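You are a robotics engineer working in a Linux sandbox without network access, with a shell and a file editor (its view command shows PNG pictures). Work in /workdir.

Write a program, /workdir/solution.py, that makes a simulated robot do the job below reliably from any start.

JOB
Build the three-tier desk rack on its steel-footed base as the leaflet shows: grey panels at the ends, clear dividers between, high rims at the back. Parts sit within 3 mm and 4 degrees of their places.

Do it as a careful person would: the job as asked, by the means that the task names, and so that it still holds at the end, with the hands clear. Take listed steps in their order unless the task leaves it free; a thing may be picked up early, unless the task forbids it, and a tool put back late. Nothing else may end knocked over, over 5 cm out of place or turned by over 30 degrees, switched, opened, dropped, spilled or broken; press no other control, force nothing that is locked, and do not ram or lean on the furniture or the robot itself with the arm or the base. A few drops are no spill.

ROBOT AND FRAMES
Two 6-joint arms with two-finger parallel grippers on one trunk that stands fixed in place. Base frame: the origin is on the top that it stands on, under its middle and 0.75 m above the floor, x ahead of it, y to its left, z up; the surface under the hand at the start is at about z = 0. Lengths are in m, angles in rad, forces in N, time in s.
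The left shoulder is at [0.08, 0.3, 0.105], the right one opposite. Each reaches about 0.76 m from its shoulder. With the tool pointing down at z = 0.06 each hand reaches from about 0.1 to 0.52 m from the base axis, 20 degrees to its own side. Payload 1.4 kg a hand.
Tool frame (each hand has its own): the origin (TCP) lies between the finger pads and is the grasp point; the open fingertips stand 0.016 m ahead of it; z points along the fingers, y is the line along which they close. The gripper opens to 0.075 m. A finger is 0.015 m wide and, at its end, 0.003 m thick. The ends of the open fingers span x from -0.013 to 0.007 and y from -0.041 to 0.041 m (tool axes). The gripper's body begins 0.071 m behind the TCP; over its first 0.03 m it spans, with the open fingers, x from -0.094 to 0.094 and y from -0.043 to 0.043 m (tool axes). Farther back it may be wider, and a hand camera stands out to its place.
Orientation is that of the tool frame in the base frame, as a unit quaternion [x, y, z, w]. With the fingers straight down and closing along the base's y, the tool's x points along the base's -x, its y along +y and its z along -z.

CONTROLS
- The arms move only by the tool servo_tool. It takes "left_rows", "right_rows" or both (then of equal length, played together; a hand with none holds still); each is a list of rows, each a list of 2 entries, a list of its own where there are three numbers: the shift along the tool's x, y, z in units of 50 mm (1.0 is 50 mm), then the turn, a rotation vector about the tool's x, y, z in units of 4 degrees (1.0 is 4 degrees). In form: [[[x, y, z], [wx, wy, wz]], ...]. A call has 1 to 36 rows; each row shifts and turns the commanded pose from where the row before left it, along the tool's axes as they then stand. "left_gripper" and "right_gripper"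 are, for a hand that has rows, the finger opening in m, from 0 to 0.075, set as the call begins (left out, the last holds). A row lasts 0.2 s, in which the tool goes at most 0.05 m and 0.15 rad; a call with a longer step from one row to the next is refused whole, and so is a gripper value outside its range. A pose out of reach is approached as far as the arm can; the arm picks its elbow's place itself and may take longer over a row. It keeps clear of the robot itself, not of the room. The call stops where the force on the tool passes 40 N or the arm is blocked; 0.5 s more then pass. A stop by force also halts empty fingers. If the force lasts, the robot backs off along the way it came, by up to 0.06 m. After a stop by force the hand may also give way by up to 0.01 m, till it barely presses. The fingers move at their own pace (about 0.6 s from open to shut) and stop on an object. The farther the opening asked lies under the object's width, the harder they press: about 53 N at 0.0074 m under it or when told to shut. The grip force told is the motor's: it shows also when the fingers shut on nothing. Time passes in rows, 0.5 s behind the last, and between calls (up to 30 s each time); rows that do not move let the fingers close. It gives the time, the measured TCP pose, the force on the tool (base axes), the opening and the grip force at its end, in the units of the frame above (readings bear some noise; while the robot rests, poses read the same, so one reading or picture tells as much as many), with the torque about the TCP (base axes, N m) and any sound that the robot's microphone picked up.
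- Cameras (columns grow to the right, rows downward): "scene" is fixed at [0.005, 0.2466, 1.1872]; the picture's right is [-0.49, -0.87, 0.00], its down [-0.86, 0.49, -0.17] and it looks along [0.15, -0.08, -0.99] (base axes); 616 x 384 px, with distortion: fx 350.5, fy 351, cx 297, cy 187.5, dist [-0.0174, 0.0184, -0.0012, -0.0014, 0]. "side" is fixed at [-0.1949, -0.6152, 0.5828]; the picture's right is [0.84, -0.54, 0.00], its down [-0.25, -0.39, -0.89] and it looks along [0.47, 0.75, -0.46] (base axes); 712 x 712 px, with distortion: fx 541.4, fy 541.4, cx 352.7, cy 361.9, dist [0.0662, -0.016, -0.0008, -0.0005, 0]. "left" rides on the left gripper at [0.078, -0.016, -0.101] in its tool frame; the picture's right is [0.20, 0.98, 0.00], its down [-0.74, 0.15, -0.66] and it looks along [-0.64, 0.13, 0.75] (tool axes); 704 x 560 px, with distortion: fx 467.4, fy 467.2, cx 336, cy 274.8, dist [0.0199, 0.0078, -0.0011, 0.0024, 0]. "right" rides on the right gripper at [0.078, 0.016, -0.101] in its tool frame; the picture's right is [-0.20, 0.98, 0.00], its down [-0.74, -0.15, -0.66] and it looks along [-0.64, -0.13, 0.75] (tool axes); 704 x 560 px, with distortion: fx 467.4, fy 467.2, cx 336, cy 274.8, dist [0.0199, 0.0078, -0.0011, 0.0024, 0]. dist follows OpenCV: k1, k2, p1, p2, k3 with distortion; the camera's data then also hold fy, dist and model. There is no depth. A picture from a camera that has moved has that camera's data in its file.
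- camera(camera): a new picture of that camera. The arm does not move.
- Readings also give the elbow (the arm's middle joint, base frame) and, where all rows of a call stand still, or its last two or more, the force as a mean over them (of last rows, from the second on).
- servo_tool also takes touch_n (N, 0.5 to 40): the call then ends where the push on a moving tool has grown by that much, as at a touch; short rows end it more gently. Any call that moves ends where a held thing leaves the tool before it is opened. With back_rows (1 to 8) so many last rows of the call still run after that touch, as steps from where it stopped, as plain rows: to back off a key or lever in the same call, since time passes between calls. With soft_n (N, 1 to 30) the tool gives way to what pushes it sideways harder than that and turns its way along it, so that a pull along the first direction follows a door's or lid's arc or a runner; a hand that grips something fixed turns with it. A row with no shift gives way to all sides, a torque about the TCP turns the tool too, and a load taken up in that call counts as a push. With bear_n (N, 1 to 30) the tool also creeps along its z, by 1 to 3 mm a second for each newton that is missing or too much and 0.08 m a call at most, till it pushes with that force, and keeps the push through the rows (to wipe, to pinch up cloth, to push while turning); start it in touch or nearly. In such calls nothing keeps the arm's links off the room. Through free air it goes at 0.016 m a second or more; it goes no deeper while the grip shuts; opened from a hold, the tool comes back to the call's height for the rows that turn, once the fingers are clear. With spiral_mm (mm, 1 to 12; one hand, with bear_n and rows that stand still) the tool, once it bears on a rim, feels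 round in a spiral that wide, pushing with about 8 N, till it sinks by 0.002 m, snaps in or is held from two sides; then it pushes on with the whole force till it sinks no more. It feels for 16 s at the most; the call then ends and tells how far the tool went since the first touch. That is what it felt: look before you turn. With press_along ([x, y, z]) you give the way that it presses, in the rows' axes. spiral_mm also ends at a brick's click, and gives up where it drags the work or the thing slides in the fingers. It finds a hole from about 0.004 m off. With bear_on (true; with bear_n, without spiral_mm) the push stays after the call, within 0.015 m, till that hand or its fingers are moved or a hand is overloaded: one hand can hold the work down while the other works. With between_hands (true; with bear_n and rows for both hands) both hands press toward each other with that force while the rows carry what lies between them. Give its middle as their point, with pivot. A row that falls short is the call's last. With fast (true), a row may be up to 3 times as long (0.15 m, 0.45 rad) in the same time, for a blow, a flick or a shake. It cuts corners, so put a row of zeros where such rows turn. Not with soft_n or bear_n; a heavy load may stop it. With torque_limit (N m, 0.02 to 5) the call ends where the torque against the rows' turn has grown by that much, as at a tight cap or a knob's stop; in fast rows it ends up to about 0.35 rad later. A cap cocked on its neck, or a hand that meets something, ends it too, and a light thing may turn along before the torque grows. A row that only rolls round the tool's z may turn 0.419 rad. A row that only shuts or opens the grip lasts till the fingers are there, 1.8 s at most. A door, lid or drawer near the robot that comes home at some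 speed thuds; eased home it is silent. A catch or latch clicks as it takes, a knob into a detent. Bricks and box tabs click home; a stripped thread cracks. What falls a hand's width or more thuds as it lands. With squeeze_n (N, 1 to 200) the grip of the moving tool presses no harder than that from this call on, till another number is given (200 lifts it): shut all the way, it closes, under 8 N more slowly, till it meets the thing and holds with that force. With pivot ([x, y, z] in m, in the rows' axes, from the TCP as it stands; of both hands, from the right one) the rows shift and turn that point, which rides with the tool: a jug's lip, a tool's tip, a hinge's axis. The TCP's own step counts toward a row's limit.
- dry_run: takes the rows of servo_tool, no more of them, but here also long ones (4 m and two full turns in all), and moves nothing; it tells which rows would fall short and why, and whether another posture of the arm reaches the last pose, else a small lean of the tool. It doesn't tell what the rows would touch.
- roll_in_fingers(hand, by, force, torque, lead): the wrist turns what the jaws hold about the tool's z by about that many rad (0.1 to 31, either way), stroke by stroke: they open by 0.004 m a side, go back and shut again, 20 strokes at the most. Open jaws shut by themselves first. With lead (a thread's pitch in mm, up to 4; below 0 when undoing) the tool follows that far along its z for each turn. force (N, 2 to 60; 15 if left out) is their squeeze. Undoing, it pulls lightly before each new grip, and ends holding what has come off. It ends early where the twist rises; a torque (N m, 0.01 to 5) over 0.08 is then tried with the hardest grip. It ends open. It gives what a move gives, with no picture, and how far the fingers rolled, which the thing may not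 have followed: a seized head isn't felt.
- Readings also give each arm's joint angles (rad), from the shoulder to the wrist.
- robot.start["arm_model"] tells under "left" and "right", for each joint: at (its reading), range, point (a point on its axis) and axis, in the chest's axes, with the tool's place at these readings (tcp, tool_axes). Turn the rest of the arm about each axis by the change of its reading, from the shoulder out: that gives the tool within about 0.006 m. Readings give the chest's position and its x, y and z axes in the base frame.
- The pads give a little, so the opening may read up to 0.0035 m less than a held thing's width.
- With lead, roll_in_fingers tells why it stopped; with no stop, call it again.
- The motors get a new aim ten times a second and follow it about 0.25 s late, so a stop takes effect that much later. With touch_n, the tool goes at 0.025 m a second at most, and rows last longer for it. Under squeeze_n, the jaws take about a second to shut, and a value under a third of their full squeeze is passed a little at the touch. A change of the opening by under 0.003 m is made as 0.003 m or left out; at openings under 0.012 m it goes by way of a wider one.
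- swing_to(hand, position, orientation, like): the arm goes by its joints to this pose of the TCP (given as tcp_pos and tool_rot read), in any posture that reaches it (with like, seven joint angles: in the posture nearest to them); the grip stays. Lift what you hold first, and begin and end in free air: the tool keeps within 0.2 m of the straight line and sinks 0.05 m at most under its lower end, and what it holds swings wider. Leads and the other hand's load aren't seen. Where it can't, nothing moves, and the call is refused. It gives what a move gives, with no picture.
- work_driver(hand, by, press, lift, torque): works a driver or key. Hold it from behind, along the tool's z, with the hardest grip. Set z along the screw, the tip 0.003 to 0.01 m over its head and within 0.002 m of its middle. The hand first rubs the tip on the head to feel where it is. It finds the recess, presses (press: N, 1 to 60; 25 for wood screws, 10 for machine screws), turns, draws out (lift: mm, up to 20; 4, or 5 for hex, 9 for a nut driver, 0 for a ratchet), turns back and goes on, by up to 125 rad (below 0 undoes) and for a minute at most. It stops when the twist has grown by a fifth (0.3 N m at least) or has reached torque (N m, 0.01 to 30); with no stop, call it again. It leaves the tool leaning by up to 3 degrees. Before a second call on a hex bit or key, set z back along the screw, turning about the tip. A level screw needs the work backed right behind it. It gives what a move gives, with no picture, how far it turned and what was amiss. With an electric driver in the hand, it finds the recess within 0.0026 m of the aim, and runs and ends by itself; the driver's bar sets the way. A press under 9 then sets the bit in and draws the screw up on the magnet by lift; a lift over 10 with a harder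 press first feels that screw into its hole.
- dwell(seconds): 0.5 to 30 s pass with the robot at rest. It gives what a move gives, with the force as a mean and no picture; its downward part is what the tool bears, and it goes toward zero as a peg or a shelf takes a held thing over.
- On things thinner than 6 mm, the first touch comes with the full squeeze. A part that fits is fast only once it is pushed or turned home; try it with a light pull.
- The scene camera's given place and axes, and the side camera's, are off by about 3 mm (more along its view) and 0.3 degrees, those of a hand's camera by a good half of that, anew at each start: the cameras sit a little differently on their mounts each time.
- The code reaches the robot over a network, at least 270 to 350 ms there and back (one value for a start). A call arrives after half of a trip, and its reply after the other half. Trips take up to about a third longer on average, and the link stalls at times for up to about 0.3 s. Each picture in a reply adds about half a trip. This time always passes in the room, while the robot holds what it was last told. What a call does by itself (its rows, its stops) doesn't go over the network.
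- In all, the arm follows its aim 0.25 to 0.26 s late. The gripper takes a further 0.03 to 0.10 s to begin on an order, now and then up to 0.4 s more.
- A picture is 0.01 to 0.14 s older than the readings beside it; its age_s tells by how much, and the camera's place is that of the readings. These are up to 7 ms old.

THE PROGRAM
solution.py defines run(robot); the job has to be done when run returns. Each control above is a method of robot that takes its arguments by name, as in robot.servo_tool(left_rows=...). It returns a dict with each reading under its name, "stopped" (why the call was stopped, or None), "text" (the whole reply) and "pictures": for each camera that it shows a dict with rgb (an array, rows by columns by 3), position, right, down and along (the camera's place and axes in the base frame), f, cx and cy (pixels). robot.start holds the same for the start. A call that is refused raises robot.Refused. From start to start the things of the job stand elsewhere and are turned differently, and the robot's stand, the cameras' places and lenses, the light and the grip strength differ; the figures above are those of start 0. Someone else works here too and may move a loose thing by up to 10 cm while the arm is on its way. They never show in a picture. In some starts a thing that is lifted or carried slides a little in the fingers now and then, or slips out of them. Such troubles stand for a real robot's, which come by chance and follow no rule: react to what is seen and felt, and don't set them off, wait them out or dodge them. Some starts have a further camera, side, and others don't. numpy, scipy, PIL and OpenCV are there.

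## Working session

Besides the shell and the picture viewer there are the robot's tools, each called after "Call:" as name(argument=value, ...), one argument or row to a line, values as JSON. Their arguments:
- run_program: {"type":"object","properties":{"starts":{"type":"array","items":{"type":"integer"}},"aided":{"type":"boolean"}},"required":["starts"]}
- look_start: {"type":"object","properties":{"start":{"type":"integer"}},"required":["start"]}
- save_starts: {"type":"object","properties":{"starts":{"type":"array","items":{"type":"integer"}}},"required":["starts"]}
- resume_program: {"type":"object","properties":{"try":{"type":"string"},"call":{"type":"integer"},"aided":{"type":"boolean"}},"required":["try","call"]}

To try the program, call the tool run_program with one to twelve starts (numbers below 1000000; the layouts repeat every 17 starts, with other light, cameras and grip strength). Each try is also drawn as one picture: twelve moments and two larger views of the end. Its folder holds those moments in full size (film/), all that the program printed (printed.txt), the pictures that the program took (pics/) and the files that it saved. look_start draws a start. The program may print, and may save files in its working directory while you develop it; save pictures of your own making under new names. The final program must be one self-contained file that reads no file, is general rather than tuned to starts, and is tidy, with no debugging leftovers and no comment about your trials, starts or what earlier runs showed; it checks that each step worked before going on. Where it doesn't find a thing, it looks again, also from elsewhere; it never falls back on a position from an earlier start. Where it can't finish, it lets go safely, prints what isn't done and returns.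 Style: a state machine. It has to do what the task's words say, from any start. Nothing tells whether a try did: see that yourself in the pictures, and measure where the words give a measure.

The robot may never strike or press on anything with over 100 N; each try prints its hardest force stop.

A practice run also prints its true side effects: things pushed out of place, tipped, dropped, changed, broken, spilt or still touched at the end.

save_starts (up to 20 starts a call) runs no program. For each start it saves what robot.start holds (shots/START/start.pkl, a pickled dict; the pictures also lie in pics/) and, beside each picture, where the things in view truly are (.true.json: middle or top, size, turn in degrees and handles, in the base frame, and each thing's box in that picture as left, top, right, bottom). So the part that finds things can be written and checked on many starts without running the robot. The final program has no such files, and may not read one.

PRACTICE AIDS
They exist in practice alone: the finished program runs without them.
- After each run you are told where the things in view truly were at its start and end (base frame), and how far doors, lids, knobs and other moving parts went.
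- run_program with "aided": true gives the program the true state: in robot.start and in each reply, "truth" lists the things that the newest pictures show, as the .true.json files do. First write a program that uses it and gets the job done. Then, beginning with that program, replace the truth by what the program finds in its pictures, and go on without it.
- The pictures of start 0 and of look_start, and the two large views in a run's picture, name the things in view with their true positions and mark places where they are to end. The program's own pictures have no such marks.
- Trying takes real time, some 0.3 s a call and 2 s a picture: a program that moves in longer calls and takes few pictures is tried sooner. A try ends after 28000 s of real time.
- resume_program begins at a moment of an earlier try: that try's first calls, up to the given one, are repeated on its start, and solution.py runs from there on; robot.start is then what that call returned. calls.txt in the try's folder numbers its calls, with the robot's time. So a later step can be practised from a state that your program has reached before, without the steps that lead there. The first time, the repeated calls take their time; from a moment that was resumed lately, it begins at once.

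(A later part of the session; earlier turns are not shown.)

```bash
cd /workdir; cat src/g_plan.py src/h_survey.py
```

```text
# ---------------------------------------------------------------- choosing grips and places

def pinches(point, turn, leans, back=0.0):
    """Grips on an upright plate, from either side, with the fingers leaning in its plane."""
    return np.array([frame(point, (turn + flip) * Z) @ frame(-back * np.sin(lean * DEG) * X, -lean * DEG * Y)
                     @ DOWN for lean in leans for flip in (0, np.pi)])


def lean_of(grips):
    return np.arccos(-grips[..., 2, 2])


PANEL_GRIPS = pinches((0, 0, 0.026), np.pi / 2, range(-20, 61, 10), 0.034)
RIM_GRIPS = pinches((0, 0.049, 0.0465), 0, (-20, -10, 0, 10, 20, 30, 36, 42))
END_GRIPS = np.concatenate([pinches((x, 0, 0.046), np.pi / 2, (0, 20, 40)) for x in (-0.1478, 0.1478)])
GRIPS = {PANEL: PANEL_GRIPS, SHELF: np.r_[RIM_GRIPS, END_GRIPS], BASE: RIM_GRIPS[:12]}
HANDICAPS = {shape: 0.03 * lean_of(grips) + np.minimum(2 * abs(grips[:, 0, 3]), 0.12)
             for shape, grips in GRIPS.items()}
RACK_OUTLINE = np.array([[(-0.15, -0.052, -0.3), (0.15, 0.052, 0.05)],
                         [(-0.128, -0.046, 0), (0.128, 0.046, 0.11)]])
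HALF_TURN = about(Z, np.pi)
OPENING = 0.028
AMPLE, ENOUGH = 0.3, 0.14


class Move:
    """One arm takes a thing by a grip and sets it at a place on a support (None: the table)."""

    def __init__(self, thing, arm, grip, place, support, quality):
        self.thing, self.arm, self.grip = thing, arm, grip
        self.place, self.support, self.quality = place, support, quality
        self.origin = thing.pose, thing.parent

    def undone(self):
        return Move(self.thing, self.arm, self.grip, *self.origin, self.quality)

    def target(self):
        return self.support.where() @ self.place if self.support else self.place

    def misses(self):
        """How far the thing's corners are from their places, along its axes."""
        corners = self.thing.corners()
        return carry(inv(self.target()) @ self.thing.where(), corners) - corners

    def made(self):
        miss = twist(inv(self.target()) @ self.thing.where())
        return (norm(miss[:3]) < 0.003 and norm(miss[3:]) < 4 * DEG
                and self.misses()[:, 2].max() < 0.004)


def ease(arm, shape, poses, solids=None, trays=None):
    """For each pose of a part and each grip: the leeway of the joints at it and over it, and
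    with solids also the room for the arm, as a number on the same scale. `trays` are the
    poses of racks that are yet to be built under the part."""
    tools = poses[..., None, :, :] @ GRIPS[shape]
    joints, above = arm.solve(tools), arm.solve(lift(tools, HOVER[shape]))
    quality = np.minimum(np.minimum(arm.leeway(joints), arm.leeway(above)), AMPLE)
    if shape is SHELF:
        quality[..., len(RIM_GRIPS):] -= 9 * (poses[..., 2, 3:] > 0.05)
    near = quality > 0
    if solids is not None and near.any():
        gaps = clearance(arm, joints[near], solids, OPENING)
        if trays is not None:
            frames = np.broadcast_to(inv(trays)[..., None, :, :], tools.shape)[near]
            links = arm.balls(joints[near])[:, :LINK_COUNT]
            links[..., :3] = carry(frames, links[..., :3])
            gaps = np.minimum(gaps, box_gaps(links, [(RACK_OUTLINE, np.eye(4))]) - 0.008)
        quality[near] = np.minimum(quality[near], 35 * (gaps - 0.001))
    return np.maximum(quality, -1) - HANDICAPS[shape]


def eases(world, shape, *arguments):
    """The same for both arms, along the last but one axis."""
    quality = np.stack([ease(arm, shape, *arguments) for arm in world.arms.values()], -2)
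    if shape is PANEL:
        quality = np.maximum(quality[..., ::2], quality[..., 1::2]).repeat(2, -1)
    return quality


def best(quality):
    return quality.max((-1, -2))


def pick_eases(world, thing):
    return eases(world, thing.shape, thing.where(), surroundings(world, [thing]))


def move_for(world, thing, quality, place, support=None):
    """The move with the best of the arms and grips."""
    side, index = np.unravel_index(quality.argmax(), quality.shape)
    move = Move(thing, world.arms[SIDES[side]], GRIPS[thing.shape][index], place, support,
                quality.max())
    if thing.shape is PANEL:
        solids, flips = surroundings(world, [thing]), [np.eye(4), HALF_TURN]
        pair = slice(index // 2 * 2, index // 2 * 2 + 2)
        at_pick, at_place = ease(move.arm, PANEL, np.array([thing.where(), move.target()]), solids)[:, pair]
        move.grip = PANEL_GRIPS[pair][at_pick.argmax()]
        move.place = place @ flips[at_pick.argmax() ^ at_place.argmax()]
    return move


def free_places(world, thing, count, gone=(), around=None):
    """Random poses for a tray on the table, clear of everything else; and their gaps."""
    rng, points = world.rng, table_points(world)
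    if around is None:
        spots = np.c_[rng.uniform(points.min(0), points.max(0), (10 * count, 2)),
                      rng.uniform(-np.pi, np.pi, 10 * count)]
    else:
        spots = np.c_[around[:, :2, 3], heading(around)][rng.integers(len(around), size=3 * count)]
        spots += rng.normal(0, [0.012, 0.012, 0.1], spots.shape)
    height = np.full(len(spots), -thing.corners()[0, 2])
    poses = frame(np.c_[spots[:, :2], height], np.outer(spots[:, 2], Z)) if count else np.zeros((0, 4, 4))
    hull = ConvexHull(points).equations
    outside = carry(poses, thing.corners()[::2])[..., :2] @ hull[:, :2].T + hull[:, 2]
    poses = poses[outside.max((1, 2)) < 0.01]
    spheres = place_balls(poses, LOAD_BALLS[BASE][:42])
    trunks = np.vstack([POLE_BALLS[:1]] + [np.r_[root[:2, 3], 0.02, 0.05] for root in ROOTS.values()])
    gaps = np.minimum(box_gaps(spheres, surroundings(world, [thing, *gone])), ball_gaps(spheres, trunks))
    return poses[gaps > 0.016][:count], gaps[gaps > 0.016][:count]


def apart(first, second):
    """For two stacks of poses: whether trays there would leave room between them."""
    spine = balls((-0.11, 0, 0), (0.11, 0, 0), 0.082, 4)
    return ball_gaps(place_balls(first, spine)[:, None], place_balls(second, spine)) > 0


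def toil(thing, poses):
    """A small cost for taking a tray far, or turning it far."""
    now = thing.where()
    return (0.25 * norm(poses[:, :2, 3] - now[:2, 3], axis=1)
            + 0.015 * abs(wrap(heading(poses) - heading(now))))


def matching(quality, greys, ends):
    """Given quality[..., panel, seat]: the best worst case, and who goes where in it."""
    worst, pairs = np.full(quality.shape[:-2], AMPLE), []
    for kind in (True, False):
        panels, seats = np.flatnonzero(np.equal(greys, kind)), np.flatnonzero(np.equal(ends, kind))
        orders = np.array(list(itertools.permutations(panels, len(seats))), int)
        if len(seats):
            chosen = quality[..., orders, seats]
            merit = chosen.min(-1) + 0.01 * chosen.mean(-1)
            worst = np.minimum(worst, merit.max(-1))
            pairs += list(zip(np.moveaxis(orders[merit.argmax(-1)], -1, 0), seats))
    return worst, pairs


class Sites:
    """Rates poses for the base by how well the arms would reach all parts of the rack."""

    def __init__(self, world, base, shelves, panels):
        self.world, self.base, self.greys = world, base, [panel.grey for panel in panels]
        self.panel_picks = np.array([pick_eases(world, panel) for panel in panels])
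        self.base_pick, self.solids = pick_eases(world, base), surroundings(world, [base])
        self.supply = {}
        for (i, shelf), tier in itertools.product(enumerate(shelves), (0, 1)):
            gone = [base] + shelves * tier
            poses, _ = free_places(world, shelf, 600, gone)
            pick = pick_eases(world, shelf)
            there = eases(world, SHELF, poses, surroundings(world, gone + [shelf]))
            there = np.minimum(best(np.minimum(pick, there))[:, None, None], there)
            useful = np.unique(np.argsort(-there, 0)[:6])
            self.supply[i, tier] = pick, poses[useful], np.float32(there[useful])

    def rate(self, poses, solids):
        tiers = np.array([np.eye(4), NEXT_TIER, NEXT_TIER @ NEXT_TIER])
        seats = (tiers[:2, None] @ SEATS).reshape(6, 4, 4)
        trays = poses[:, None] @ tiers[:2]
        at_seats = eases(self.world, PANEL, poses[:, None] @ seats, solids, trays.repeat(3, 1))
        at_tiers = eases(self.world, SHELF, trays @ NEXT_TIER, solids, trays)
        panels, _ = matching(best(np.minimum(self.panel_picks[:, None], at_seats[:, None])),
                             self.greys, [True, False, True] * 2)
        merit = {}
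        for (i, tier), (pick, places, there) in self.supply.items():
            staged = np.where(apart(poses, places)[..., None, None], there, -9).max(1)
            merit[i, tier] = np.maximum(best(np.minimum(pick, at_tiers[:, tier])),
                                        best(np.minimum(staged, at_tiers[:, tier])) - 0.04)
        shelves = np.array([[merit[0, 0], merit[1, 1]], [merit[1, 0], merit[0, 1]]])
        steps = np.concatenate([shelves, np.array([[panels]] * 2)], 1)
        sight = np.max([norm(poses[:, :2, 3] - root[:2, 3], axis=1) for root in ROOTS.values()], 0)
        return (steps.min(1) + 0.8 * steps.mean(1)).max(0) - 0.4 * np.maximum(sight - 0.55, 0)

    def reach(self, poses, solids):
        return np.minimum(self.base_pick, eases(self.world, BASE, poses, solids))

    def rate_moved(self, poses, gaps, solids):
        return (self.rate(poses, solids) - toil(self.base, poses) - 2 * np.maximum(0.035 - gaps, 0)
                - 2 * np.maximum(0.15 - best(self.reach(poses, solids)), 0))

    def move(self, least_gain):
        """The move to a better site, or None if the base stands well enough."""
        poses, gaps = free_places(self.world, self.base, 5000)
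        for solids, keep, count in ((None, 200, 0), (self.solids, 14, 200), (self.solids, 4, 100),
                                    (self.solids, 1, 0)):
            merits = self.rate_moved(poses, gaps, solids)
            order = np.argsort(-merits)
            cells = np.c_[poses[order, :2, 3] / 0.03, heading(poses[order]) / 0.25].round()
            leaders = order[np.sort(np.unique(cells, axis=0, return_index=True)[1])[:keep]]
            more, more_gaps = free_places(self.world, self.base, count, around=poses[leaders])
            poses, gaps = np.r_[poses[leaders], more], np.r_[gaps[leaders], more_gaps]
        if merits.max() < self.rate(self.base.where()[None], self.solids)[0] + least_gain:
            return None
        return move_for(self.world, self.base, self.reach(poses[0], self.solids), poses[0])


def next_panel(world, panels, tray, free_seats, more_tiers):
    """The move for one of a tray's free seats that leaves good moves for all later ones."""
    seats = np.array([SEATS[i] for i in free_seats] + list(NEXT_TIER @ SEATS) * more_tiers)
    ends = [i != 1 for i in free_seats] + [True, False, True] * more_tiers
    picks = np.array([pick_eases(world, panel) for panel in panels])
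    quality = np.minimum(picks[:, None], eases(world, PANEL, tray.where() @ seats, surroundings(world)))
    _, pairs = matching(best(quality), [panel.grey for panel in panels], ends)
    i, j = min((pair for pair in pairs if pair[1] < len(free_seats)),
               key=lambda pair: quality[pair].max())
    return move_for(world, panels[i], quality[i, j], seats[j], tray)


def next_shelf(world, shelves, tray):
    """The move that sets a shelf on the rack, or first somewhere better for taking it."""
    tiers = np.array([NEXT_TIER, NEXT_TIER @ NEXT_TIER])[:len(shelves)]
    at_tiers = eases(world, SHELF, tray.where() @ tiers, surroundings(world))
    picks = np.array([pick_eases(world, shelf) for shelf in shelves])
    direct = best(np.minimum(picks[:, None], at_tiers))
    good = min(ENOUGH, best(at_tiers[0]) - 0.03)
    merit = (direct[:, 0] > good) + direct[:, 0] + (direct[::-1, -1] > good) * (len(shelves) - 1)
    i = merit.argmax()
    if direct[i, 0] > good:
        return move_for(world, shelves[i], np.minimum(picks[i], at_tiers[0]), NEXT_TIER, tray)
    poses, gaps = free_places(world, shelves[i], 4000)
    for solids in (None, surroundings(world, [shelves[i]])):
        there = eases(world, SHELF, poses, solids)
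        first, second = np.minimum(picks[i], there), np.minimum(there, at_tiers[0])
        merit = (np.minimum(best(first), best(second)) - 0.4 * toil(shelves[i], poses)
                 - 3 * np.maximum(0.04 - gaps, 0))
        leaders = np.argsort(-merit)[:150]
        poses, gaps, first = poses[leaders], gaps[leaders], first[leaders]
    return move_for(world, shelves[i], first[0], poses[0])


# ---------------------------------------------------------------- finding things anywhere

CELL = 0.006
GRID = np.stack(np.meshgrid(np.arange(-0.1, 0.85, CELL), np.arange(-0.85, 1, CELL),
                            indexing="ij"), -1)


def patch(x, y, z=0.0):
    """Points that fill a level rectangle, given as two ranges."""
    axes = [np.linspace(*span, int(1.5 * (span[1] - span[0]) / CELL) + 1) for span in (x, y)]
    return np.array([(u, v, z) for u in axes[0] for v in axes[1]])


def ring(x, y, width, z=0.0):
    points = patch((-x - width, x + width), (-y - width, y + width), z)
    return points[(abs(points[:, :2]) > [x, y]).any(1)]


def card_line(x, z):
    y = -0.096 + 0.156 * z / 0.265
    return patch(x, (y - 0.004, y + 0.004), z)


def card_sides(z):
    return np.vstack([card_line((-0.25, -0.22), z), card_line((0.22, 0.25), z)])


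SIGNS = {
    SHELF: [("black", patch((-0.146, 0.146), (-0.048, 0.048), 0.03), 0.5),
            ("bare", ring(0.155, 0.057, 0.018, 0.03), -0.5)],
    HOLDER: [("bare", np.vstack([patch((x - 0.002, x + 0.002), (-0.042, 0.042), z)
                                 for x in 0.044 * (np.arange(6) - 2.5)]), 0.25) for z in (0.03, 0.1)]
    + [("bare", ring(0.118, 0.05, 0.025, z), -0.25) for z in (0.03, 0.1)],
    LEAFLET: [("bare", patch((-0.2, 0.2), (-0.094, -0.07)), 0.2),
              ("bare", patch((-0.2, 0.2), (-0.125, -0.1)), -0.2)]
    + [sign for z in (0.03, 0.1, 0.24) for sign in (("pale", card_line((-0.205, 0.205), z), 0.1),
                                                    ("pale", card_sides(z), -0.1))],
}
LEDGE = np.vstack([patch((-0.15, 0.15), (y, y)) for y in (-0.0555, 0.0555)]
                  + [patch((x, x), (-0.05, 0.05)) for x in (-0.1535, 0.1535)])
PANEL_FACE = carry(about(Y, np.pi / 2), patch((-0.036, 0.018), (-0.034, 0.034)))


def sample(picture, image, points):
    """An image's values where some points of the room show, and whether they do."""
    seen = carry(inv(picture.eye), points)
    return picture.lookup(image, picture.project(seen)), picture.shows(seen)


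def tones(picture):
    """For each pixel, from -1 to 1: how unlike the table top it is in colour, and how black."""
    blurred = cv2.GaussianBlur(picture.log, (0, 0), 3 if picture.name in SIDES else 0.5)
    both = np.dstack([blurred[..., 0] - blurred[..., 2], blurred.mean(2)])
    values, shown = sample(picture, both, patch((0, 0.55), (-0.4, 0.6)))
    values = values[shown] if shown.sum() > 50 else both.reshape(-1, 2)
    warmth, light = np.median(values[values[:, 0] >= np.percentile(values[:, 0], 75)], 0)
    return np.clip(np.dstack([0.55 - both[..., 0] / warmth, light - both[..., 1] - 0.5]) / 0.2, -1, 1)


def cell_gaps(solids, height):
    return box_gaps(np.dstack([GRID, np.tile([height, 0], GRID.shape[:2] + (1,))])[..., None, :], solids)


class Chart:
    """Maps of the table from above, at any height, fused from many pictures."""

    def __init__(self, pictures):
        self.views = [(picture, tones(picture)) for picture in pictures]
        self.layers, self.scores = {}, {}

    def layer(self, height):
        """A cell is empty if any picture shows the table through it, and 0 if none shows it."""
        if height not in self.layers:
            points = np.dstack([GRID, np.full(GRID.shape[:2], height)])
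            values, shown = map(np.array, zip(*[sample(*view, points) for view in self.views]))
            shown &= cell_gaps([(FOOT_PLATES, np.eye(4))], 0) > 0.005
            bare = np.where(shown, values[..., 0], 1).min(0) * shown.any(0)
            black = (values[..., 1] * shown).sum(0) / np.maximum(shown.sum(0), 1)
            self.layers[height] = {"bare": bare, "black": np.minimum(bare, black),
                                   "pale": np.minimum(bare, 0.5 - black)}
        return self.layers[height]

    def match(self, signs, yaw):
        total = 0
        for tone, points, weight in signs:
            cells = np.round(carry(about(Z, yaw), points)[:, :2] / CELL).astype(int)
            reach = abs(cells).max()
            kernel = np.zeros((2 * reach + 1,) * 2, np.float32)
            np.add.at(kernel, tuple((cells + reach).T), weight / len(points))
            total += cv2.filter2D(np.float32(self.layer(points[0, 2])[tone]), -1, kernel,
                                  borderType=cv2.BORDER_CONSTANT)
        return total

    def find(self, shape, others):
        """The likeliest pose of a shape on the table, away from other things; and its score."""
        shape = SHELF if shape is BASE else shape
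        yaws = np.arange(-180, 180 if shape is LEAFLET else 0, 3) * DEG
        if shape not in self.scores:
            self.scores[shape] = np.array([self.match(SIGNS[shape], yaw) for yaw in yaws])
        solids = [(other.shape.boxes, other.where()) for other in others]
        scores = self.scores[shape] * (cell_gaps(solids, 0.015) > 0.035)
        k, i, j = np.unravel_index(scores.argmax(), scores.shape)
        return frame(np.r_[GRID[i, j], 0], yaws[k] * Z), scores.max()


def tint(picture, thing, points, screens, far):
    """Sum and count of how unlike the table some points of a thing look, leaving out those
    whose line of sight, drawn out so far, meets a screen."""
    points = carry(thing.where(), points)
    values, shown = sample(picture, tones(picture)[..., 0], points)
    for screen in screens:
        back = inv(screen.where())
        shown &= ~blocked((back @ picture.eye)[:3, 3], carry(back, points), screen.shape.boxes,
                          far=far, shrink=-0.0015)
    return np.array([values[shown].sum(), shown.sum()])
```

```bash
cd /workdir; cat src/i_machine.py; cat dev/dbg.py dev/dbg2.py
```

```text
# ---------------------------------------------------------------- the job

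NUDGE = sigmas([10, 10, 0], [0, 0, 3])
SLIDE = sigmas([3, 0.1, 3], [0.7, 4, 0.3])
CHARTED = sigmas([12, 12, 5], [0.3, 0.3, 4])
ROUGHLY = sigmas(1.5, 1)
ENTRY = {PANEL: 0.0157, SHELF: 0.008}
LEADING_EDGE = {PANEL: frame(-0.049 * Z), SHELF: np.eye(4), BASE: np.eye(4)}
CLOSELY = {PANEL: sigmas([0.8, 1.2, 2], [1, 1.2, 0.8]), SHELF: sigmas([0.8, 1, 2], [1, 0.6, 0.4]),
           BASE: sigmas(2, 1)}
WIGGLE = np.array([(2.5, 0), (-2.5, 0), (-2.5, -2), (4.5, -2), (4.5, 1), (-4.5, 1), (0, 0)]) / 1000
RAISED = np.array([0, -0.25, 1.65, 1.35, 0, 0])
MOST_TRIES, MOST_SETBACKS = 4, 12


class Builder:
    """The state machine: each state is a method that returns the next one, or None at the end."""

    def __init__(self, robot):
        self.world = world = World(robot)
        self.trays = [world.add("shelf", SHELF, np.eye(4), CHARTED) for _ in range(3)]
        self.holder = world.add("holder", HOLDER, np.eye(4), CHARTED)
        self.leaflet = world.add("leaflet", LEAFLET, np.eye(4), CHARTED)
        self.panels = [world.add("panel", PANEL, place, sigmas([0.7, 0.7, 0.3], [0.4, 0.8, 0.4]),
                                 self.holder) for place in HOLDER_PLACES]
        world.lost = self.trays + [self.holder, self.leaflet]
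        self.tints = {thing: np.zeros(2) for thing in self.trays + self.panels}
        self.base, self.unverified, self.sited = None, [], False
        self.move, self.tries, self.setbacks = None, 0, 0

    def work(self):
        state = self.begin
        while state:
            try:
                state = state()
            except (Trouble, self.world.robot.Refused) as trouble:
                print(f"Setback in {state.__name__}: {trouble}")
                self.setbacks += 1
                state = self.recover if self.setbacks < MOST_SETBACKS else self.give_up

    # ------------------------------------------------------------ how things stand

    def rack(self):
        """The trays that are in place, from the base up."""
        return [thing for thing in self.base.family() if thing.shape is not PANEL]

    def free_seats(self, tray):
        taken = [panel.pose[0, 3] for panel in self.panels if panel.parent is tray]
        return [i for i, seat in enumerate(SEATS) if all(abs(x - seat[0, 3]) > 0.03 for x in taken)]

    def free_arms(self):
        return [arm for arm in self.world.arms.values() if arm.load is None]

    def lose(self, thing):
        """Forgets where a thing is, and raises the alarm."""
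        thing.move_under(None, CHARTED)
        self.world.lost.append(thing)
        raise Trouble(f"the {thing.name} is not where it should be")

    # ------------------------------------------------------------ looking

    def look(self, name, *wanted):
        """Takes a picture and learns from it; tells whether it shows the wanted things."""
        return all(fit.found() for fit in self.study(self.world.picture(name), wanted))

    def expect(self, name, *wanted):
        """The same, but it is a setback if one of them is plainly not there."""
        fits = self.study(self.world.picture(name), wanted)
        for thing, fit in zip(wanted, fits):
            if fit.missing():
                raise Trouble(f"the {thing.name} is not where it was")
        return all(fit.found() for fit in fits)

    def study(self, picture, wanted=(), ignored=None):
        for thing in self.world.things:
            family = thing.family()
            if thing.parent is None and thing is not ignored and (family[1:] or thing not in wanted):
                self.world.see(picture, family, self.slack(thing) if set(family) & set(wanted) else None)
        fits = [self.world.see(picture, [thing], self.slack(thing)) for thing in wanted if thing]
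        picture.eye = self.world.cameras[picture.name].where()
        return fits

    def slack(self, thing):
        """How a thing may have shifted unseen."""
        if isinstance(thing.parent, Arm):
            return SLIDE, inv(thing.pose)
        return (NUDGE if thing.parent is None else sigmas(2, 2)), np.eye(4)

    def watch(self, arms, things, afresh=False):
        """Takes one of the arms to where its camera sees the things best, and returns it."""
        views = sorted(((*viewpoint(arm, things, afresh), arm) for arm in arms), key=lambda v: v[1])
        return next((arm for joints, _, arm in views if joints is not None and go(arm, joints)), None)

    def confirm(self, thing):
        """Looks for a thing from up to two good places."""
        for afresh in (False, True):
            arm = self.watch(self.free_arms(), [thing], afresh)
            if arm and self.look(arm.side, thing):
                return True
        return False

    def face(self, thing, pictures):
        """Turns a tray half round if it fits the pictures better so; tells how clear that is."""
        scores = []
        for _ in range(2):
            thing.put(thing.pose @ HALF_TURN, CHARTED)
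            scores.append(sum(self.world.fit(picture, thing.family()).score for picture in pictures))
        if scores[0] > scores[1]:
            thing.put(thing.pose @ HALF_TURN, CHARTED)
        return abs(scores[0] - scores[1])

    def chart(self, wanted, pictures):
        """Gives each wanted thing its likeliest place, if the pictures show one."""
        world, chart = self.world, Chart(pictures)
        fixed = [picture for picture in pictures if picture.name not in SIDES]
        world.lost = list(wanted)
        for thing in wanted:
            pose, score = chart.find(thing.shape, world.things)
            if score > 0.35:
                world.lost.remove(thing)
                thing.put(lift(pose, 0.004), CHARTED)
                if thing in self.trays:
                    self.face(thing, fixed)
                else:
                    thing.rest()
                for picture in fixed:
                    world.see(picture, thing.family())

    def examine(self, thing, afresh):
        """Takes a close picture of a thing; tells whether that settles what it is."""
        members = thing.family()
        arm = self.watch(self.free_arms(), members[1:] if thing is self.holder else [thing], afresh)
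        if arm is None:
            return False
        picture = self.world.picture(arm.side)
        self.study(picture, ignored=thing)
        sure = thing is self.holder or self.face(thing, [picture]) > 0.05
        if not self.world.see(picture, members, (NUDGE, np.eye(4))).found():
            return False
        picture.eye = self.world.cameras[arm.side].where()
        if thing is not self.holder:
            self.tints[thing] += tint(picture, thing, LEDGE, self.world.things, 0.999)
            return sure
        for panel in members[1:]:
            others = [other for other in members[1:] if other is not panel]
            self.tints[panel] += tint(picture, panel, PANEL_FACE, others, 9)
        return all(self.tints[panel][1] > 20 for panel in members[1:])

    # ------------------------------------------------------------ handling

    def held_at(self, height, aside=(0, 0)):
        """Arguments for a glide that brings the held thing to a height over its place."""
        thing = self.move.thing
        pose = lift(self.move.target() @ frame(np.r_[aside, 0]), height)
        return pose @ inv(thing.pose), thing.pose @ LEADING_EDGE[thing.shape], CLOSELY[thing.shape]

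    def push(self, depth):
        """Lowers the held thing straight down, and aims so far under its place."""
        move, thing, arm = self.move, self.move.thing, self.move.arm
        goal = lift(arm.where(), -move.misses()[:, 2].mean() - depth)
        arm.glide(goal, *self.held_at(0)[1:], step=0.003, rest=2, free=False)
        thing.loosen(0.2 * SLIDE, inv(thing.pose))

    # ------------------------------------------------------------ states

    def begin(self):
        """Draws both hands up and back from whatever may stand around them."""
        for arm in self.world.arms.values():
            arm.follow(np.linspace(arm.joints(), RAISED, 10)[1:], rest=0, free=False)
        return self.survey

    def survey(self):
        """Looks over the whole table for what has no known place: with the fixed cameras while
        the arms swing aside, then with the hands' cameras."""
        world, wanted, pictures = self.world, list(self.world.lost), []
        for pan in (1.2, -0.55):
            for arm in self.free_arms():
                go_lookout(arm, pan)
            pictures += [world.picture(name) for name in world.cameras if name not in SIDES]
        self.chart(wanted, pictures)
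        for arm, pan in itertools.product(self.free_arms(), (-0.55, 0.35, 1.2)):
            if go_lookout(arm, pan):
                pictures.append(world.picture(arm.side))
                world.bear_on(pictures[-1])
                self.study(pictures[-1])
        self.chart(wanted, pictures)
        self.unverified += [thing for thing in wanted if thing not in self.unverified + [self.leaflet]]
        if world.lost:
            raise Trouble(f"the {world.lost[0].name} is nowhere to be seen")
        return self.identify

    def identify(self):
        """Finds out how each tray is turned, which is the base, and which panels are clear."""
        while self.unverified:
            thing = self.unverified[0]
            if not any(self.examine(thing, afresh) for afresh in (False, True, True)):
                self.lose(thing)
            self.unverified.pop(0)
        if self.base is None:
            shade = {thing: total / max(count, 1) for thing, (total, count) in self.tints.items()}
            self.base = max(self.trays, key=shade.get)
            self.base.name, self.base.shape = "base", BASE
            for rank, panel in enumerate(sorted(self.panels, key=shade.get)):
                panel.grey = rank >= 2
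                panel.name = "grey panel" if panel.grey else "clear divider"
        for tray in self.trays:
            if tray.parent is None:
                tray.rest()
        return self.choose

    def choose(self):
        """Picks the next move in the leaflet's order."""
        world, rack, self.tries = self.world, self.rack(), 0
        panels = [panel for panel in self.panels if panel not in self.base.family()]
        shelves = [shelf for shelf in self.trays if shelf not in rack]
        if self.move and self.move.arm.load:
            return self.carry
        if self.move and self.move.support and self.move.thing.parent is self.move.support:
            if not self.move.made():
                return self.approach
        if not shelves:
            return self.finish
        if not self.sited:
            self.move = Sites(world, self.base, shelves, panels).move(0.03)
            self.sited = self.move is None
        if self.sited and self.free_seats(rack[-1]):
            self.move = next_panel(world, panels, rack[-1], self.free_seats(rack[-1]), len(shelves) - 1)
        elif self.sited:
            self.move = next_shelf(world, shelves, rack[-1])
        if self.move.quality < -0.15:
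            raise Trouble(f"no arm reaches for the {self.move.thing.name}")
        return self.approach

    def approach(self):
        """Brings the open fingers round the thing, looking on the way."""
        thing, arm, grip = self.move.thing, self.move.arm, self.move.grip
        arm.opening = OPENING
        if self.world.doubt(thing, arm).max() > 0.008 and self.watch([arm], [thing]):
            self.look(arm.side, thing)
        travel(arm, hover(arm, thing.where() @ grip, thing.shape))
        self.expect(arm.side, thing)
        arm.glide(lift(thing.where() @ grip, HOVER[thing.shape] - 0.005), np.eye(4), ROUGHLY)
        self.expect(arm.side, thing)
        arm.settle(thing.where() @ grip, np.eye(4), ROUGHLY)
        return self.grasp

    def grasp(self):
        thing, arm, grip = self.move.thing, self.move.arm, self.move.grip
        arm.set_fingers(0, 5)
        if not arm.pinches():
            raise Trouble(f"the fingers missed the {thing.name}")
        shift = twist(inv(arm.where()) @ thing.where() @ grip) * [1, 0, 1, 0, 1, 0]
        thing.put(untwist(shift) @ inv(grip), sigmas(0.2, 0.1), arm)
        thing.loosen(sigmas([1.5, 0.3, 1.5], [1, 1, 0.5]), grip)
        arm.load = thing
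        rise(arm, thing.shape)
        return self.carry

    def carry(self):
        """Looks how the thing hangs in the fingers, and brings it over its place."""
        move, thing, arm = self.move, self.move.thing, self.move.arm
        self.look(arm.side, thing)
        travel(arm, hover(arm, self.held_at(0)[0], thing.shape))
        thing.loosen(0.15 * SLIDE, inv(thing.pose))
        return self.align if move.support else self.set_down

    def set_down(self):
        """Sets a tray on the table."""
        self.look(self.move.arm.side, self.move.thing)
        self.move.arm.settle(*self.held_at(0.012), tries=2)
        self.push(0.005)
        return self.release

    def align(self):
        """Lines the thing up just over its slots, with the other hand's camera if need be."""
        move, thing, arm = self.move, self.move.thing, self.move.arm
        cameras, seen = [arm.side], self.expect(arm.side, move.support, thing)
        if self.tries or not seen or self.world.doubt(thing, move.support)[:2].max() > 0.002:
            if self.watch([arm.other], [move.support, thing], self.tries > 1):
                cameras.append(arm.other.side)
                self.expect(arm.other.side, move.support, thing)
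        for _ in range(5):
            near = abs(move.misses()[::2, :2]).max() < 0.005
            arm.settle(*self.held_at(ENTRY[thing.shape] + 0.006 if near else HOVER[thing.shape]))
            for camera in cameras:
                self.look(camera, move.support, thing)
            if near and (abs(move.misses()[::2, :2]) < [0.0013, 0.002]).all():
                break
        return self.seat

    def seat(self):
        """Feels the thing into its slots and pushes it home."""
        move, thing, arm = self.move, self.move.thing, self.move.arm
        entry = ENTRY[thing.shape]
        arm.glide(*self.held_at(entry - 0.006), step=0.003, rest=2, free=False)
        if move.misses()[:, 2].mean() > entry - 0.003:
            tools = np.array([self.held_at(entry - 0.007, aside)[0] for aside in WIGGLE])
            arm.follow(arm.solve(tools).repeat(3, 0), free=False)
        for depth in (0.005, 0.012):
            if move.misses()[:, 2].mean() > entry - 0.003:
                break
            self.push(depth)
            self.look(arm.side, move.support, thing)
            if move.misses()[:, 2].max() < 0.003:
                break
        if move.misses()[:, 2].max() < entry - 0.003:
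            return self.release
        self.tries += 1
        if self.tries >= MOST_TRIES:
            raise Trouble(f"the {thing.name} does not go in")
        arm.glide(lift(arm.where(), 0.02), np.eye(4), ROUGHLY, step=0.005, free=False)
        return self.align

    def release(self):
        move, thing, arm = self.move, self.move.thing, self.move.arm
        thing.move_under(move.support, sigmas(1.5, 1))
        if not move.support:
            thing.rest()
        arm.load, self.sited = None, True
        arm.relax()
        arm.set_fingers(OPENING)
        rise(arm, thing.shape)
        return self.check

    def check(self):
        """Looks whether the thing has stayed where it was put; if it sits badly, takes it again."""
        move, thing = self.move, self.move.thing
        if self.look(move.arm.side, move.support, thing) and (move.made() or not move.support):
            return self.choose
        if not self.confirm(thing):
            self.lose(thing)
        if move.made() or not move.support:
            return self.choose
        self.tries += 1
        if self.tries >= MOST_TRIES:
            raise Trouble(f"the {thing.name} does not sit well")
        return self.approach

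    def finish(self):
        for arm in self.world.arms.values():
            go_lookout(arm, 0.3)
        print("The rack is built.")

    def recover(self):
        """Gets clear after a setback, and finds out what has changed."""
        move = self.move
        if move and not self.world.lost:
            thing, arm = move.thing, move.arm
            if arm.load and not arm.pinches():
                arm.load = None
                thing.move_under(None, sigmas(5, 3))
            if not arm.load:
                arm.set_fingers(OPENING)
            if present_clearance(arm)(arm.joints()[None])[0] < 0.01:
                rise(arm, thing.shape)
            for suspect in filter(None, [move.support, None if arm.load else thing]):
                if not self.confirm(suspect):
                    self.lose(suspect)
        if any(thing.shape is PANEL for thing in self.world.lost):
            return self.give_up
        return self.survey if self.world.lost else self.identify

    def give_up(self):
        print("Not done.")


def run(robot):
    Builder(robot).work()


# ======================== development only
import pickle, time, os, builtins
np.set_printoptions(precision=4, suppress=True, linewidth=200)
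_log = open("log.txt", "w") if os.path.basename(os.getcwd()) not in ("dev", "workdir") else None
_t0 = time.time()
def log(*a): builtins.print(*a, file=_log, flush=True)
def mmdeg(v): return "[%s | %s]" % (" ".join("%5.1f" % x for x in v[:3] * 1000), " ".join("%5.2f" % x for x in v[3:] / DEG))
class Spy:
    def __init__(s, robot): s.robot, s.start, s.Refused, s.n, s.rec, s.truth, s.time = robot, robot.start, robot.Refused, 0, [], robot.start.get("truth"), 0
    def __getattr__(s, name):
        def call(**k):
            s.n += 1
            r = getattr(s.robot, name)(**k); s.last = r
            if r.get("truth"): s.truth = r["truth"]
            s.time = r.get("time_s", s.time)
            s.rec.append((name, k, {a: b if a != "pictures" else {n: dict(d, rgb=int(d["rgb"].sum())) for n, d in b.items()} for a, b in r.items()}))
            extra = [l for l in r["text"].split("\n") if name != "camera" and not l.startswith(("time_s", "left_", "right_", "chest", "left joints", "right joints"))]
            if extra: log("   #%d %s |" % (s.n, name), *extra)
            return r
        return call
    def dump(s):
        if _log: pickle.dump((s.start, s.rec), open("rec.pkl", "wb"))
def draw(world, picture, tag):
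    eye = world.cameras[picture.name].where()
    im = (np.clip(picture.rgb[:, :, ::-1] / 200., 0, 1) ** .6 * 255).astype(np.uint8)
    im[picture.robot_depth < 9] = im[picture.robot_depth < 9] * [1, .8, .8]
    for thing in world.things:
        o = Outline(picture, *world.staging(eye, [thing]))
        if len(o.points):
            for u, k in zip(o.pixels, o.search(1)[2]): cv2.circle(im, tuple(int(x) for x in u * 16), 9, (0, 255, 0) if k > .4 else (0, 0, 255), -1, cv2.LINE_AA, 4)
    if picture.name in SIDES: im = np.ascontiguousarray(im[::-1, ::-1])
    cv2.putText(im, "%d %s" % (world.robot.n, tag), (5, 18), 0, .6, (0, 255, 255), 2)
    os.makedirs("ov", exist_ok=True); cv2.imwrite("ov/%03d_%s.jpg" % (world.robot.n, picture.name), im, [1, 88])
_fit = World.fit
def fit_logged(self, picture, things, *a, **k):
    t = time.time(); f = _fit(self, picture, things, *a, **k)
    log("   #%d fit %-5s %-10s x%d score %.2f sup %4.0f/%4.0f d %s %.1fs" % (self.robot.n, picture.name, things[0].name, len(things), f.score, f.support, f.expected, mmdeg(twist(inv(f.guess) @ f.pose)), time.time() - t))
    return f
World.fit = fit_logged
_follow = Arm.follow
def follow_logged(self, path, *a, **k):
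    _follow(self, path, *a, **k)
    T = self.tool(path[-1]); W = self.where(); e = twist(inv(T) @ W); e = np.r_[T[:3, :3] @ e[:3], T[:3, :3] @ e[3:]]
    r = self.world.robot.last
    log("   #%d t%.0f %s n%d at %s miss %s dq %s F %s w %.4f" % (self.world.robot.n, self.world.robot.time, self.side[0], len(path), W[:3, 3].round(4), mmdeg(e), ((self.joints() - path[-1]) * 1000).round().astype(int), r[self.side + "_contact_force"], self.width))
Arm.follow = follow_logged
def from_truth(world, truth):
    def pose(t, z): return frame([*t["centre"][:2], z], Z * t["yaw"] * DEG)
    by = lambda n: [t for t in truth if n in t["name"]]
    s = sigmas([1, 1, .3], [.1, .1, .6])
    base = world.add("base", BASE, pose(by("base")[0], FOOT / 1000), sigmas([1, 1, 1], [.1, .1, .6]))
    shelves = [world.add("shelf%d" % i, SHELF, pose(t, 0), s) for i, t in enumerate(by("shelf"))]
    world.add("leaflet", LEAFLET, pose(by("leaflet")[0], 0), sigmas([3, 3, 2], [.5, .5, .6]))
    c = np.mean([t["centre"] for t in by("grey")], 0)
    holder = world.add("holder", HOLDER, frame([c[0], c[1], 0], -Z * np.pi / 2), s)
    panels = [world.add("panel%d" % i, PANEL, p, sigmas([.7, .7, .3], [.4, .8, .4]), holder) for i, p in enumerate(HOLDER_PLACES)]
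    for i, p in enumerate(panels): p.grey = i not in (1, 4)
    return base, shelves, holder, panels
_route = route
def route(arm, start, goal, gaps, low=False):
    t = time.time(); r = _route(arm, start, goal, gaps, low)
    if r is None or len(r) > 2: log("   route %s corners %s gaps %s goal %s %.1fs" % (arm.side, None if r is None else len(r), (gaps(np.array([start, goal])) * 1000).round(), goal.round(2), time.time() - t))
    return r
_viewpoint = viewpoint
def viewpoint(arm, things, *a, **k):
    t = time.time(); j, c = _viewpoint(arm, things, *a, **k)
    log("   viewpoint", arm.side, [x.name for x in things][:2], "cost %.2f" % (c * 1000), None if j is None else j.round(2), "%.1fs" % (time.time() - t)); return j, c
# hooks on the state machine
_study = Builder.study
def study_logged(self, picture, wanted=(), ignored=None):
    r = _study(self, picture, wanted, ignored)
    draw(self.world, picture, self.now + " " + " ".join(t.name for t in wanted if t)); m = self.move
    if m and m.thing in wanted:
        if isinstance(m.thing.parent, Arm) or self.now == "check":
            log("   -> off", mmdeg(twist(inv(m.target()) @ m.thing.where())), "doubt", (self.world.doubt(m.thing, m.support) * 1000).round(1) if m.support else "", "in hand", mmdeg(twist(m.thing.pose @ m.grip)) if self.now != "check" else "", "true", true_off(self))
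        else: log("   -> rel", mmdeg(twist(inv(m.thing.where() @ m.grip) @ m.arm.where())), "doubt", (self.world.doubt(m.thing, m.arm) * 1000).round(1), "true", true_off(self))
    return r
Builder.study = study_logged
def true_of(self, thing):
    key = {PANEL: ("panel", "divider"), SHELF: ("shelf",), BASE: ("base",)}[thing.shape]; c = carry(thing.where(), [thing.corners().mean(0)])[0]
    ts = [t for t in self.world.robot.truth or [] if any(k in t["name"] for k in key)]
    t = min(ts, key=lambda t: norm(t["centre"] - c), default=None)
    return t if t and norm(t["centre"] - c) < .04 else None
def true_off(self):
    m = self.move; a = true_of(self, m.thing)
    if not a: return None
    if not m.support or not (isinstance(m.thing.parent, Arm) or self.now == "check"): return a["centre"], a["yaw"], a["tilt"], "est", carry(m.thing.where(), [m.thing.corners().mean(0)])[0].round(3).tolist()
    b = true_of(self, m.support)
    if not b: return None
    S = frame(b["centre"], Z * b["yaw"] * DEG) @ frame(-m.support.corners().mean(0)) @ m.place
    return ((carry(inv(S), [a["centre"]])[0] - m.thing.corners().mean(0)) * 1000).round(1).tolist(), "yaw", round(float(wrap(a["yaw"] * DEG - heading(S)) / DEG), 1), "tilt", a["tilt"]
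def logged_state(name):
    f = getattr(Builder, name)
    def g(self):
        self.now = name; log("== %s  #%d t%.0f real %.0f" % (name, self.world.robot.n, self.world.robot.time, time.time() - _t0))
        try: r = f(self)
        except Trouble as e: log("!! TROUBLE", e); raise
        if name == "choose" and self.move and r == self.approach:
            m = self.move; T = m.target()
            log("#### move %s by %s lean %.0f grip %s q %.2f to %s %.0f on %s" % (m.thing.name, m.arm.side, lean_of(m.grip) / DEG, m.grip[:3, 3].round(3), m.quality, T[:3, 3].round(3), heading(T) / DEG, m.support and m.support.name))
        return r
    g.__name__ = name; setattr(Builder, name, g)
for _n in "begin survey identify choose approach grasp carry set_down align seat release check finish recover give_up".split():
    if hasattr(Builder, _n): logged_state(_n)
_find = Chart.find
def find_logged(self, shape, others):
    pose, score = _find(self, shape, others); log("   chart", {SHELF: "tray", BASE: "base", HOLDER: "holder", LEAFLET: "leaflet"}.get(shape), len(self.views), "views %.2f" % score, pose[:2, 3].round(3), round(heading(pose) / DEG))
    return pose, score
Chart.find = find_logged
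_face = Builder.face
def face_logged(self, thing, pictures):
    r = _face(self, thing, pictures); log("   face margin %.2f heading %.0f" % (r, heading(thing.pose) / DEG)); return r
Builder.face = face_logged
_identify = Builder.identify
def identify(self):
    r = _identify(self)
    log("   tints", [(t.name[:5], round(a / max(n, 1), 2), int(n)) for t, (a, n) in self.tints.items()])
    for t in self.trays + [self.holder, self.leaflet]: log("   found", t.name, t.where()[:3, 3].round(4), round(heading(t.where()) / DEG, 1))
    return None if SURVEY_ONLY else r
Builder.identify = identify
SURVEY_ONLY = False
def run(robot):
    spy = Spy(robot)
    try: Builder(spy).work()
    finally: spy.dump(); log("real", time.time() - _t0)
MOST_SETBACKS = 5
```

```bash
cd /workdir; dev/build.sh; ls runs | tail -30; cat dev/fk.sh dev/fake.py dev/t24.py dev/t38.py dev/replay.py dev/t31.py dev/t32.py; for s in 2 7 43 51 52 54 55 56 59 61 63 65; do echo -n "$s: "; grep -c '^####' runs/012_start$s/log.txt | tr '\n' ' '; tail -1 runs/012_start$s/printed.txt | cut -c1-100; done
```

```text
009_start39
009_start41
009_start43
009_start44
009_start45
009_start47
009_start48
009_start50
010_start14
010_start3
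010_start5
010_start9
011_start0
011_start14
011_start3
012_start2
012_start43
012_start51
012_start52
012_start54
012_start55
012_start56
012_start59
012_start61
012_start63
012_start65
012_start7
013_start0
013_start14
013_start3
#!/bin/bash
cd /workdir/dev; export OMP_NUM_THREADS=1 OPENBLAS_NUM_THREADS=1
printf '%s\n' "$@" | xargs -P2 -I{} sh -c 'python fake.py {} > /tmp/fk{} 2>&1'
for n in "$@"; do f=/tmp/fk$n; echo "$n: $(grep -c '^####' $f) moves; $(grep '^==' $f | tail -1); $(grep -E '^!!|Error|built|Not done' $f | sort | uniq -c | tr -s ' ' | tr '\n' ';')"; done
# kinematic stand-in for the robot: catches Python errors and planning failures without the simulator
import pickle,sys,os,json,glob
os.chdir('/workdir/dev')
exec(open('/workdir/solution.py').read())
class F:
    Refused=type('Refused',(Exception,),{})
    def __init__(s,n):
        s.start=pickle.load(open(f'/workdir/shots/{n}/start.pkl','rb'));th={}
        for f in glob.glob(f'/workdir/shots/{n}/pics/*.true.json'):
            for t in json.load(open(f))['things']: th[(t['name'],tuple(t['centre']))]=t
        s.start['truth']=list(th.values());s.r=dict(s.start,text='time_s');s.rows=0
        s.T={h:frame(s.start[h+'_tcp_pos'],Rotation.from_quat(s.start[h+'_tool_rot']).as_rotvec()) for h in SIDES}
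        s.m={h:inv(s.T[h])@camera_pose(s.start['pictures'][h]) for h in SIDES};s.q={h:solve_joints(ROOTS[h],s.T[h]) for h in SIDES}
    def step(s,h):
        c=solve_joints(ROOTS[h],s.T[h]);assert np.minimum(c-LOW,HIGH-c).min()>0,c
        P=PLAY+.18*abs(weight_torques(ROOTS[h],c,LINK_MASSES))/STIFFNESS;s.q[h]=np.clip(s.q[h],c-P,c+P);q=s.q[h]*READ_SIGN[h];s.r[h+'_joint angles']=[q[0],q[1],0,q[2],q[3],q[4]+np.pi/2,q[5]]
    def servo_tool(s,**k):
        for h in SIDES:
            for a,b in k.get(h+'_rows',[]):
                assert norm(a)<=1 and norm(b)*4*DEG<=.15
                s.T[h]=s.T[h]@frame(np.array(a)*.05,np.array(b)*4*DEG);s.step(h);s.rows+=1;s.r['time_s']+=.2
            if h+'_gripper' in k: s.r[h+'_width']=max(k[h+'_gripper'],.0057)
        s.r['time_s']+=1;return dict(s.r)
    def swing_to(s,hand,position,orientation): s.T[hand]=frame(position,Rotation.from_quat(orientation).as_rotvec());s.step(hand);return dict(s.r)
    def dry_run(s,**k): return dict(text='time_s',stopped=None)
    def camera(s,camera):
        d=dict(s.start['pictures'][camera]);d['rgb']=d['rgb']*0
        if camera in SIDES: T=tool_pose(ROOTS[camera],s.q[camera])@s.m[camera];d.update(position=T[:3,3],right=T[:3,0],down=T[:3,1],along=T[:3,2])
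        return dict(pictures={camera:d},text='time_s',stopped=None)
if __name__=='__main__':
    draw=lambda *a:None
    class Fit:
        def __init__(s,picture,parts,guess,covariance,screens,rng):
            o=Outline(picture,parts,guess,screens);J=o.jacobian();s.pose=s.guess=guess;s.prior=inv(covariance);s.expected=o.weight.sum();s.support=.8*s.expected;s.score=.8*(s.expected>8);s.information=J.T*o.weight@J/8
        def found(s): return s.support>20
        def missing(s): return False
    def chart(self,wanted,pictures):
        w=World(self.world.robot);base,shelves,holder,panels=from_truth(w,w.robot.start['truth']);self.world.lost=[]
        for t,u in zip(self.trays+[self.holder,self.leaflet],[base]+shelves+[holder,w.parts[3]]): t.put(u.pose,CHARTED)
    Builder.chart=chart;Builder.face=lambda *a:1
    def tint(picture,thing,*a):
        i=thing.world.parts.index(thing);return np.array([i not in (1,2,6,9),1])*100
    _chk=Builder.check
    def check(self):
        if self.move.support: self.move.thing.pose=self.move.place
        return _chk(self)
    Builder.check=check
    run(F(sys.argv[1]))
from fake import *
for n in range(int(sys.argv[1]),17,2):
    spy=Spy(F(n));w=World(spy);base,shelves,holder,panels=from_truth(w,spy.truth);t=time.time()
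    f=lambda T:'(%.2f %.2f %4.0f)'%(*T[:2,3],heading(T)/DEG)
    S=Sites(w,base,shelves,panels);m=S.move(.03);line='%2d %s R%.2f'%(n,f(base.pose),S.rate(m.place[None],S.solids)[0]/1.8)
    if m: line+=' -> %s %s %.2f'%(f(m.place),m.arm.side[0],m.quality);base.pose=m.place
    line+=' %.0fs |'%(time.time()-t);tray=base
    for tier in (0,1):
        free=[0,1,2]
        while free:
            m=next_panel(w,panels,tray,free,1-tier);k=int(np.argmin(abs(np.array(SLOTS)/1000-m.place[0,3])));free.remove(k);panels.remove(m.thing);m.thing.put(m.place,sigmas(1,1),tray)
            line+=' %s%d %.2f'%(m.arm.side[0],np.round(np.degrees(np.arccos(-m.grip[2,2]))),m.quality)
        for _ in range(3):
            m=next_shelf(w,shelves,tray);m.thing.put(m.place,sigmas(1,1),m.support)
            line+=' [%s%d %.2f%s]'%(m.arm.side[0],np.round(np.degrees(np.arccos(-m.grip[2,2]))),m.quality,('' if m.support else ' stage')+(' gx%d'%(abs(m.grip[0,3])*1000) if abs(m.grip[0,3])>.01 else ''))
            if m.support: tray=m.thing;shelves.remove(tray);break
    print(line,'%.0fs'%(time.time()-t),flush=True)
# lightness of the panels' rims and faces in the recorded runs (replayed with the program that made them)
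src=open('/workdir/dev/replay.py').read().replace('/workdir/solution.py','/workdir/dev/sol012.py');exec(src)
import builtins
def log(*a): pass
def draw(*a): pass
RIM=patch((-0.001,0.001),(-0.04,0.04),0.049)
def light(picture,thing,points,screens):
    points=carry(thing.where(),points); v,shown=sample(picture,picture.log.mean(2),points)
    for s in screens:
        back=inv(s.where()); shown&=~blocked((back@picture.eye)[:3,3],carry(back,points),s.shape.boxes,shrink=-0.0015)
    return np.median(v[shown]) if shown.sum()>3 else np.nan
_ex=Builder.examine;_pic=World.picture
def pic(self,name):
    self.last=_pic(self,name); return self.last
World.picture=pic
def ex(self,thing,afresh):
    r=_ex(self,thing,afresh)
    if thing is self.holder:
        p=self.world.last; o=np.argsort([x.where()[1,3] for x in self.panels])
        for nm,pts in(('rim ',RIM),('face',PANEL_FACE)):
            v=np.array([light(p,x,pts,[y for y in self.world.things if y is not x]) for x in self.panels])[o]
            builtins.print(sys.argv[1],nm,(v-np.nanmedian(v)).round(2))
    return r
Builder.examine=ex
SURVEY_ONLY=True
try: Builder(Spy(Replay('/workdir/runs/012_start'+sys.argv[1]))).work()
except (SystemExit,AssertionError): pass
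# feeds a recorded try back to the current solution.py
import pickle,sys,os,json,glob
os.chdir('/workdir/dev')
exec(open('/workdir/solution.py').read())
class Replay:
    Refused=type('Refused',(Exception,),{})
    def __init__(s,d):
        d=os.path.abspath(d);s.start,s.rec=pickle.load(open(d+'/rec.pkl','rb'));s.i=0
        s.files=[f for f in sorted(glob.glob(d+'/pics/*.png')) if '/000_' not in f];s.k=0
    def __getattr__(s,name):
        def call(**k):
            if s.i>=len(s.rec): raise SystemExit('recording over')
            n,kk,r=s.rec[s.i];s.i+=1
            assert n==name,(s.i,n,name)
            r=dict(r)
            if r.get('pictures'):
                P={}
                for c,d in r['pictures'].items():
                    rgb=cv2.imread(s.files[s.k])[:,:,::-1];s.k+=1;assert int(rgb.sum())==d['rgb'];P[c]=dict(d,rgb=rgb)
                r['pictures']=P
            return r
        return call
def alltruth(R):
    th={}
    for r in [R.start]+[x[2] for x in R.rec]:
        for t in r.get('truth') or []: th[(t['name'],tuple(t['centre']))]=t
    return list(th.values())
from replay import *
from fake import F
def report(tag,w,pics,truth):
    c=Chart(pics);line=tag;t0=time.time()
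    for shape,keys in [(SHELF,('shelf','base'))]*3+[(HOLDER,0),(LEAFLET,('leaflet',))]:
        pose,score=c.find(shape,w.things);w.add('x',shape,pose,sigmas(1,1))
        ts=[t for t in truth if any(k in t['name'] for k in keys)] if keys else [dict(centre=np.mean([t['centre'] for t in truth if 'grey' in t['name']],0),yaw=90)]
        if not ts: line+=' | %.2f ?'%score;continue
        t=min(ts,key=lambda t:norm(t['centre'][:2]-pose[:2,3]));per=360 if shape is LEAFLET else 180
        line+=' | %.2f %3.0f %3.0f'%(score,1000*norm(t['centre'][:2]-pose[:2,3]),(heading(pose)/DEG-t['yaw']+per/2)%per-per/2)
    w.things.clear();print(line,'%.1fs'%(time.time()-t0),flush=True)
if __name__=='__main__':
  for n in range(int(sys.argv[1]),17,2):
    f=F(n);w=World(f);pics=[w.lenses[k] for k in ('scene','side')]
    for p in pics: w.cover(p,w.cameras[p.name].where())
    report('%2d scene'%n,w,pics[:1],f.start['truth']);report('%2d both '%n,w,pics,f.start['truth'])
from replay import *
draw=lambda *a:None
out=[];log=lambda *a:out.append(' '.join(map(str,a)))
for d in sys.argv[1:]:
    R=Replay(d);truth=alltruth(R);spy=Spy(R);b=Builder(spy);w=b.world;b.now='t';pics=[];hand=[]
    for name in w.cameras:
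        if name not in SIDES: p=w.lenses[name];w.cover(p,w.cameras[name].where());pics.append(p)
    log_=[]
    for n,k,r in list(R.rec):
        rep=getattr(R,n)(**k)
        if n!='camera':
            for a in w.arms.values(): a.take(rep)
        elif k['camera'] in SIDES: hand.append((k['camera'],rep,{s:a.read.copy() for s,a in w.arms.items()}))
        else: p=Picture(k['camera'],rep['pictures'][k['camera']]);w.cover(p,w.cameras[p.name].where());pics.append(p)
    if os.environ.get('NOSIDE'): pics=[p for p in pics if p.name=='scene']
    def rep_(tag):
        line=d[-7:]+tag
        for th,keys in [(t,('shelf','base')) for t in b.trays]+[(b.holder,0),(b.leaflet,('leaflet',))]:
            ts=[t for t in truth if any(k in t['name'] for k in keys)] if keys else [dict(centre=np.mean([t['centre'] for t in truth if 'grey' in t['name']],0),yaw=90)]
            pose=th.where();t=min(ts,key=lambda t:norm(t['centre'][:2]-pose[:2,3]));per=180 if th is b.holder else 360
            line+=' | %s %3.0f %4.0f z%3.0f'%('LOST' if th in w.lost else t.get('name','h')[:4],1000*norm(t['centre'][:2]-pose[:2,3]),(heading(pose)/DEG-t['yaw']+per/2)%per-per/2,pose[2,3]*1000)
        print(line,flush=True)
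    wanted=list(w.lost);t0=time.time();b.chart(wanted,pics);rep_(' A')
    for side,rep,reads in hand:
        for s,q in reads.items(): w.arms[s].moved_to(q)
        p=Picture(side,rep['pictures'][side]);w.cover(p,w.cameras[side].where());out.clear();w.bear_on(p);b.study(p);pics.append(p)
        if os.environ.get('V'): print('\n'.join(o for o in out if 'sup    0' not in o))
    rep_(' B');out.clear();b.chart(wanted,pics);rep_(' C');print('   ',[o.split()[4] for o in out if 'chart' in o],[o.split()[2] for o in out if 'face' in o],'%.0fs'%(time.time()-t0))
2: 6 Not done.
7: 0 43: 10 The rack is built.
51: 10 The rack is built.
52: 6 Not done.
54: 7 Not done.
55: 6 Not done.
56: 12 The rack is built.
59: 6 Not done.
61: 0 63: 9 The rack is built.
65: 6 Not done.
```

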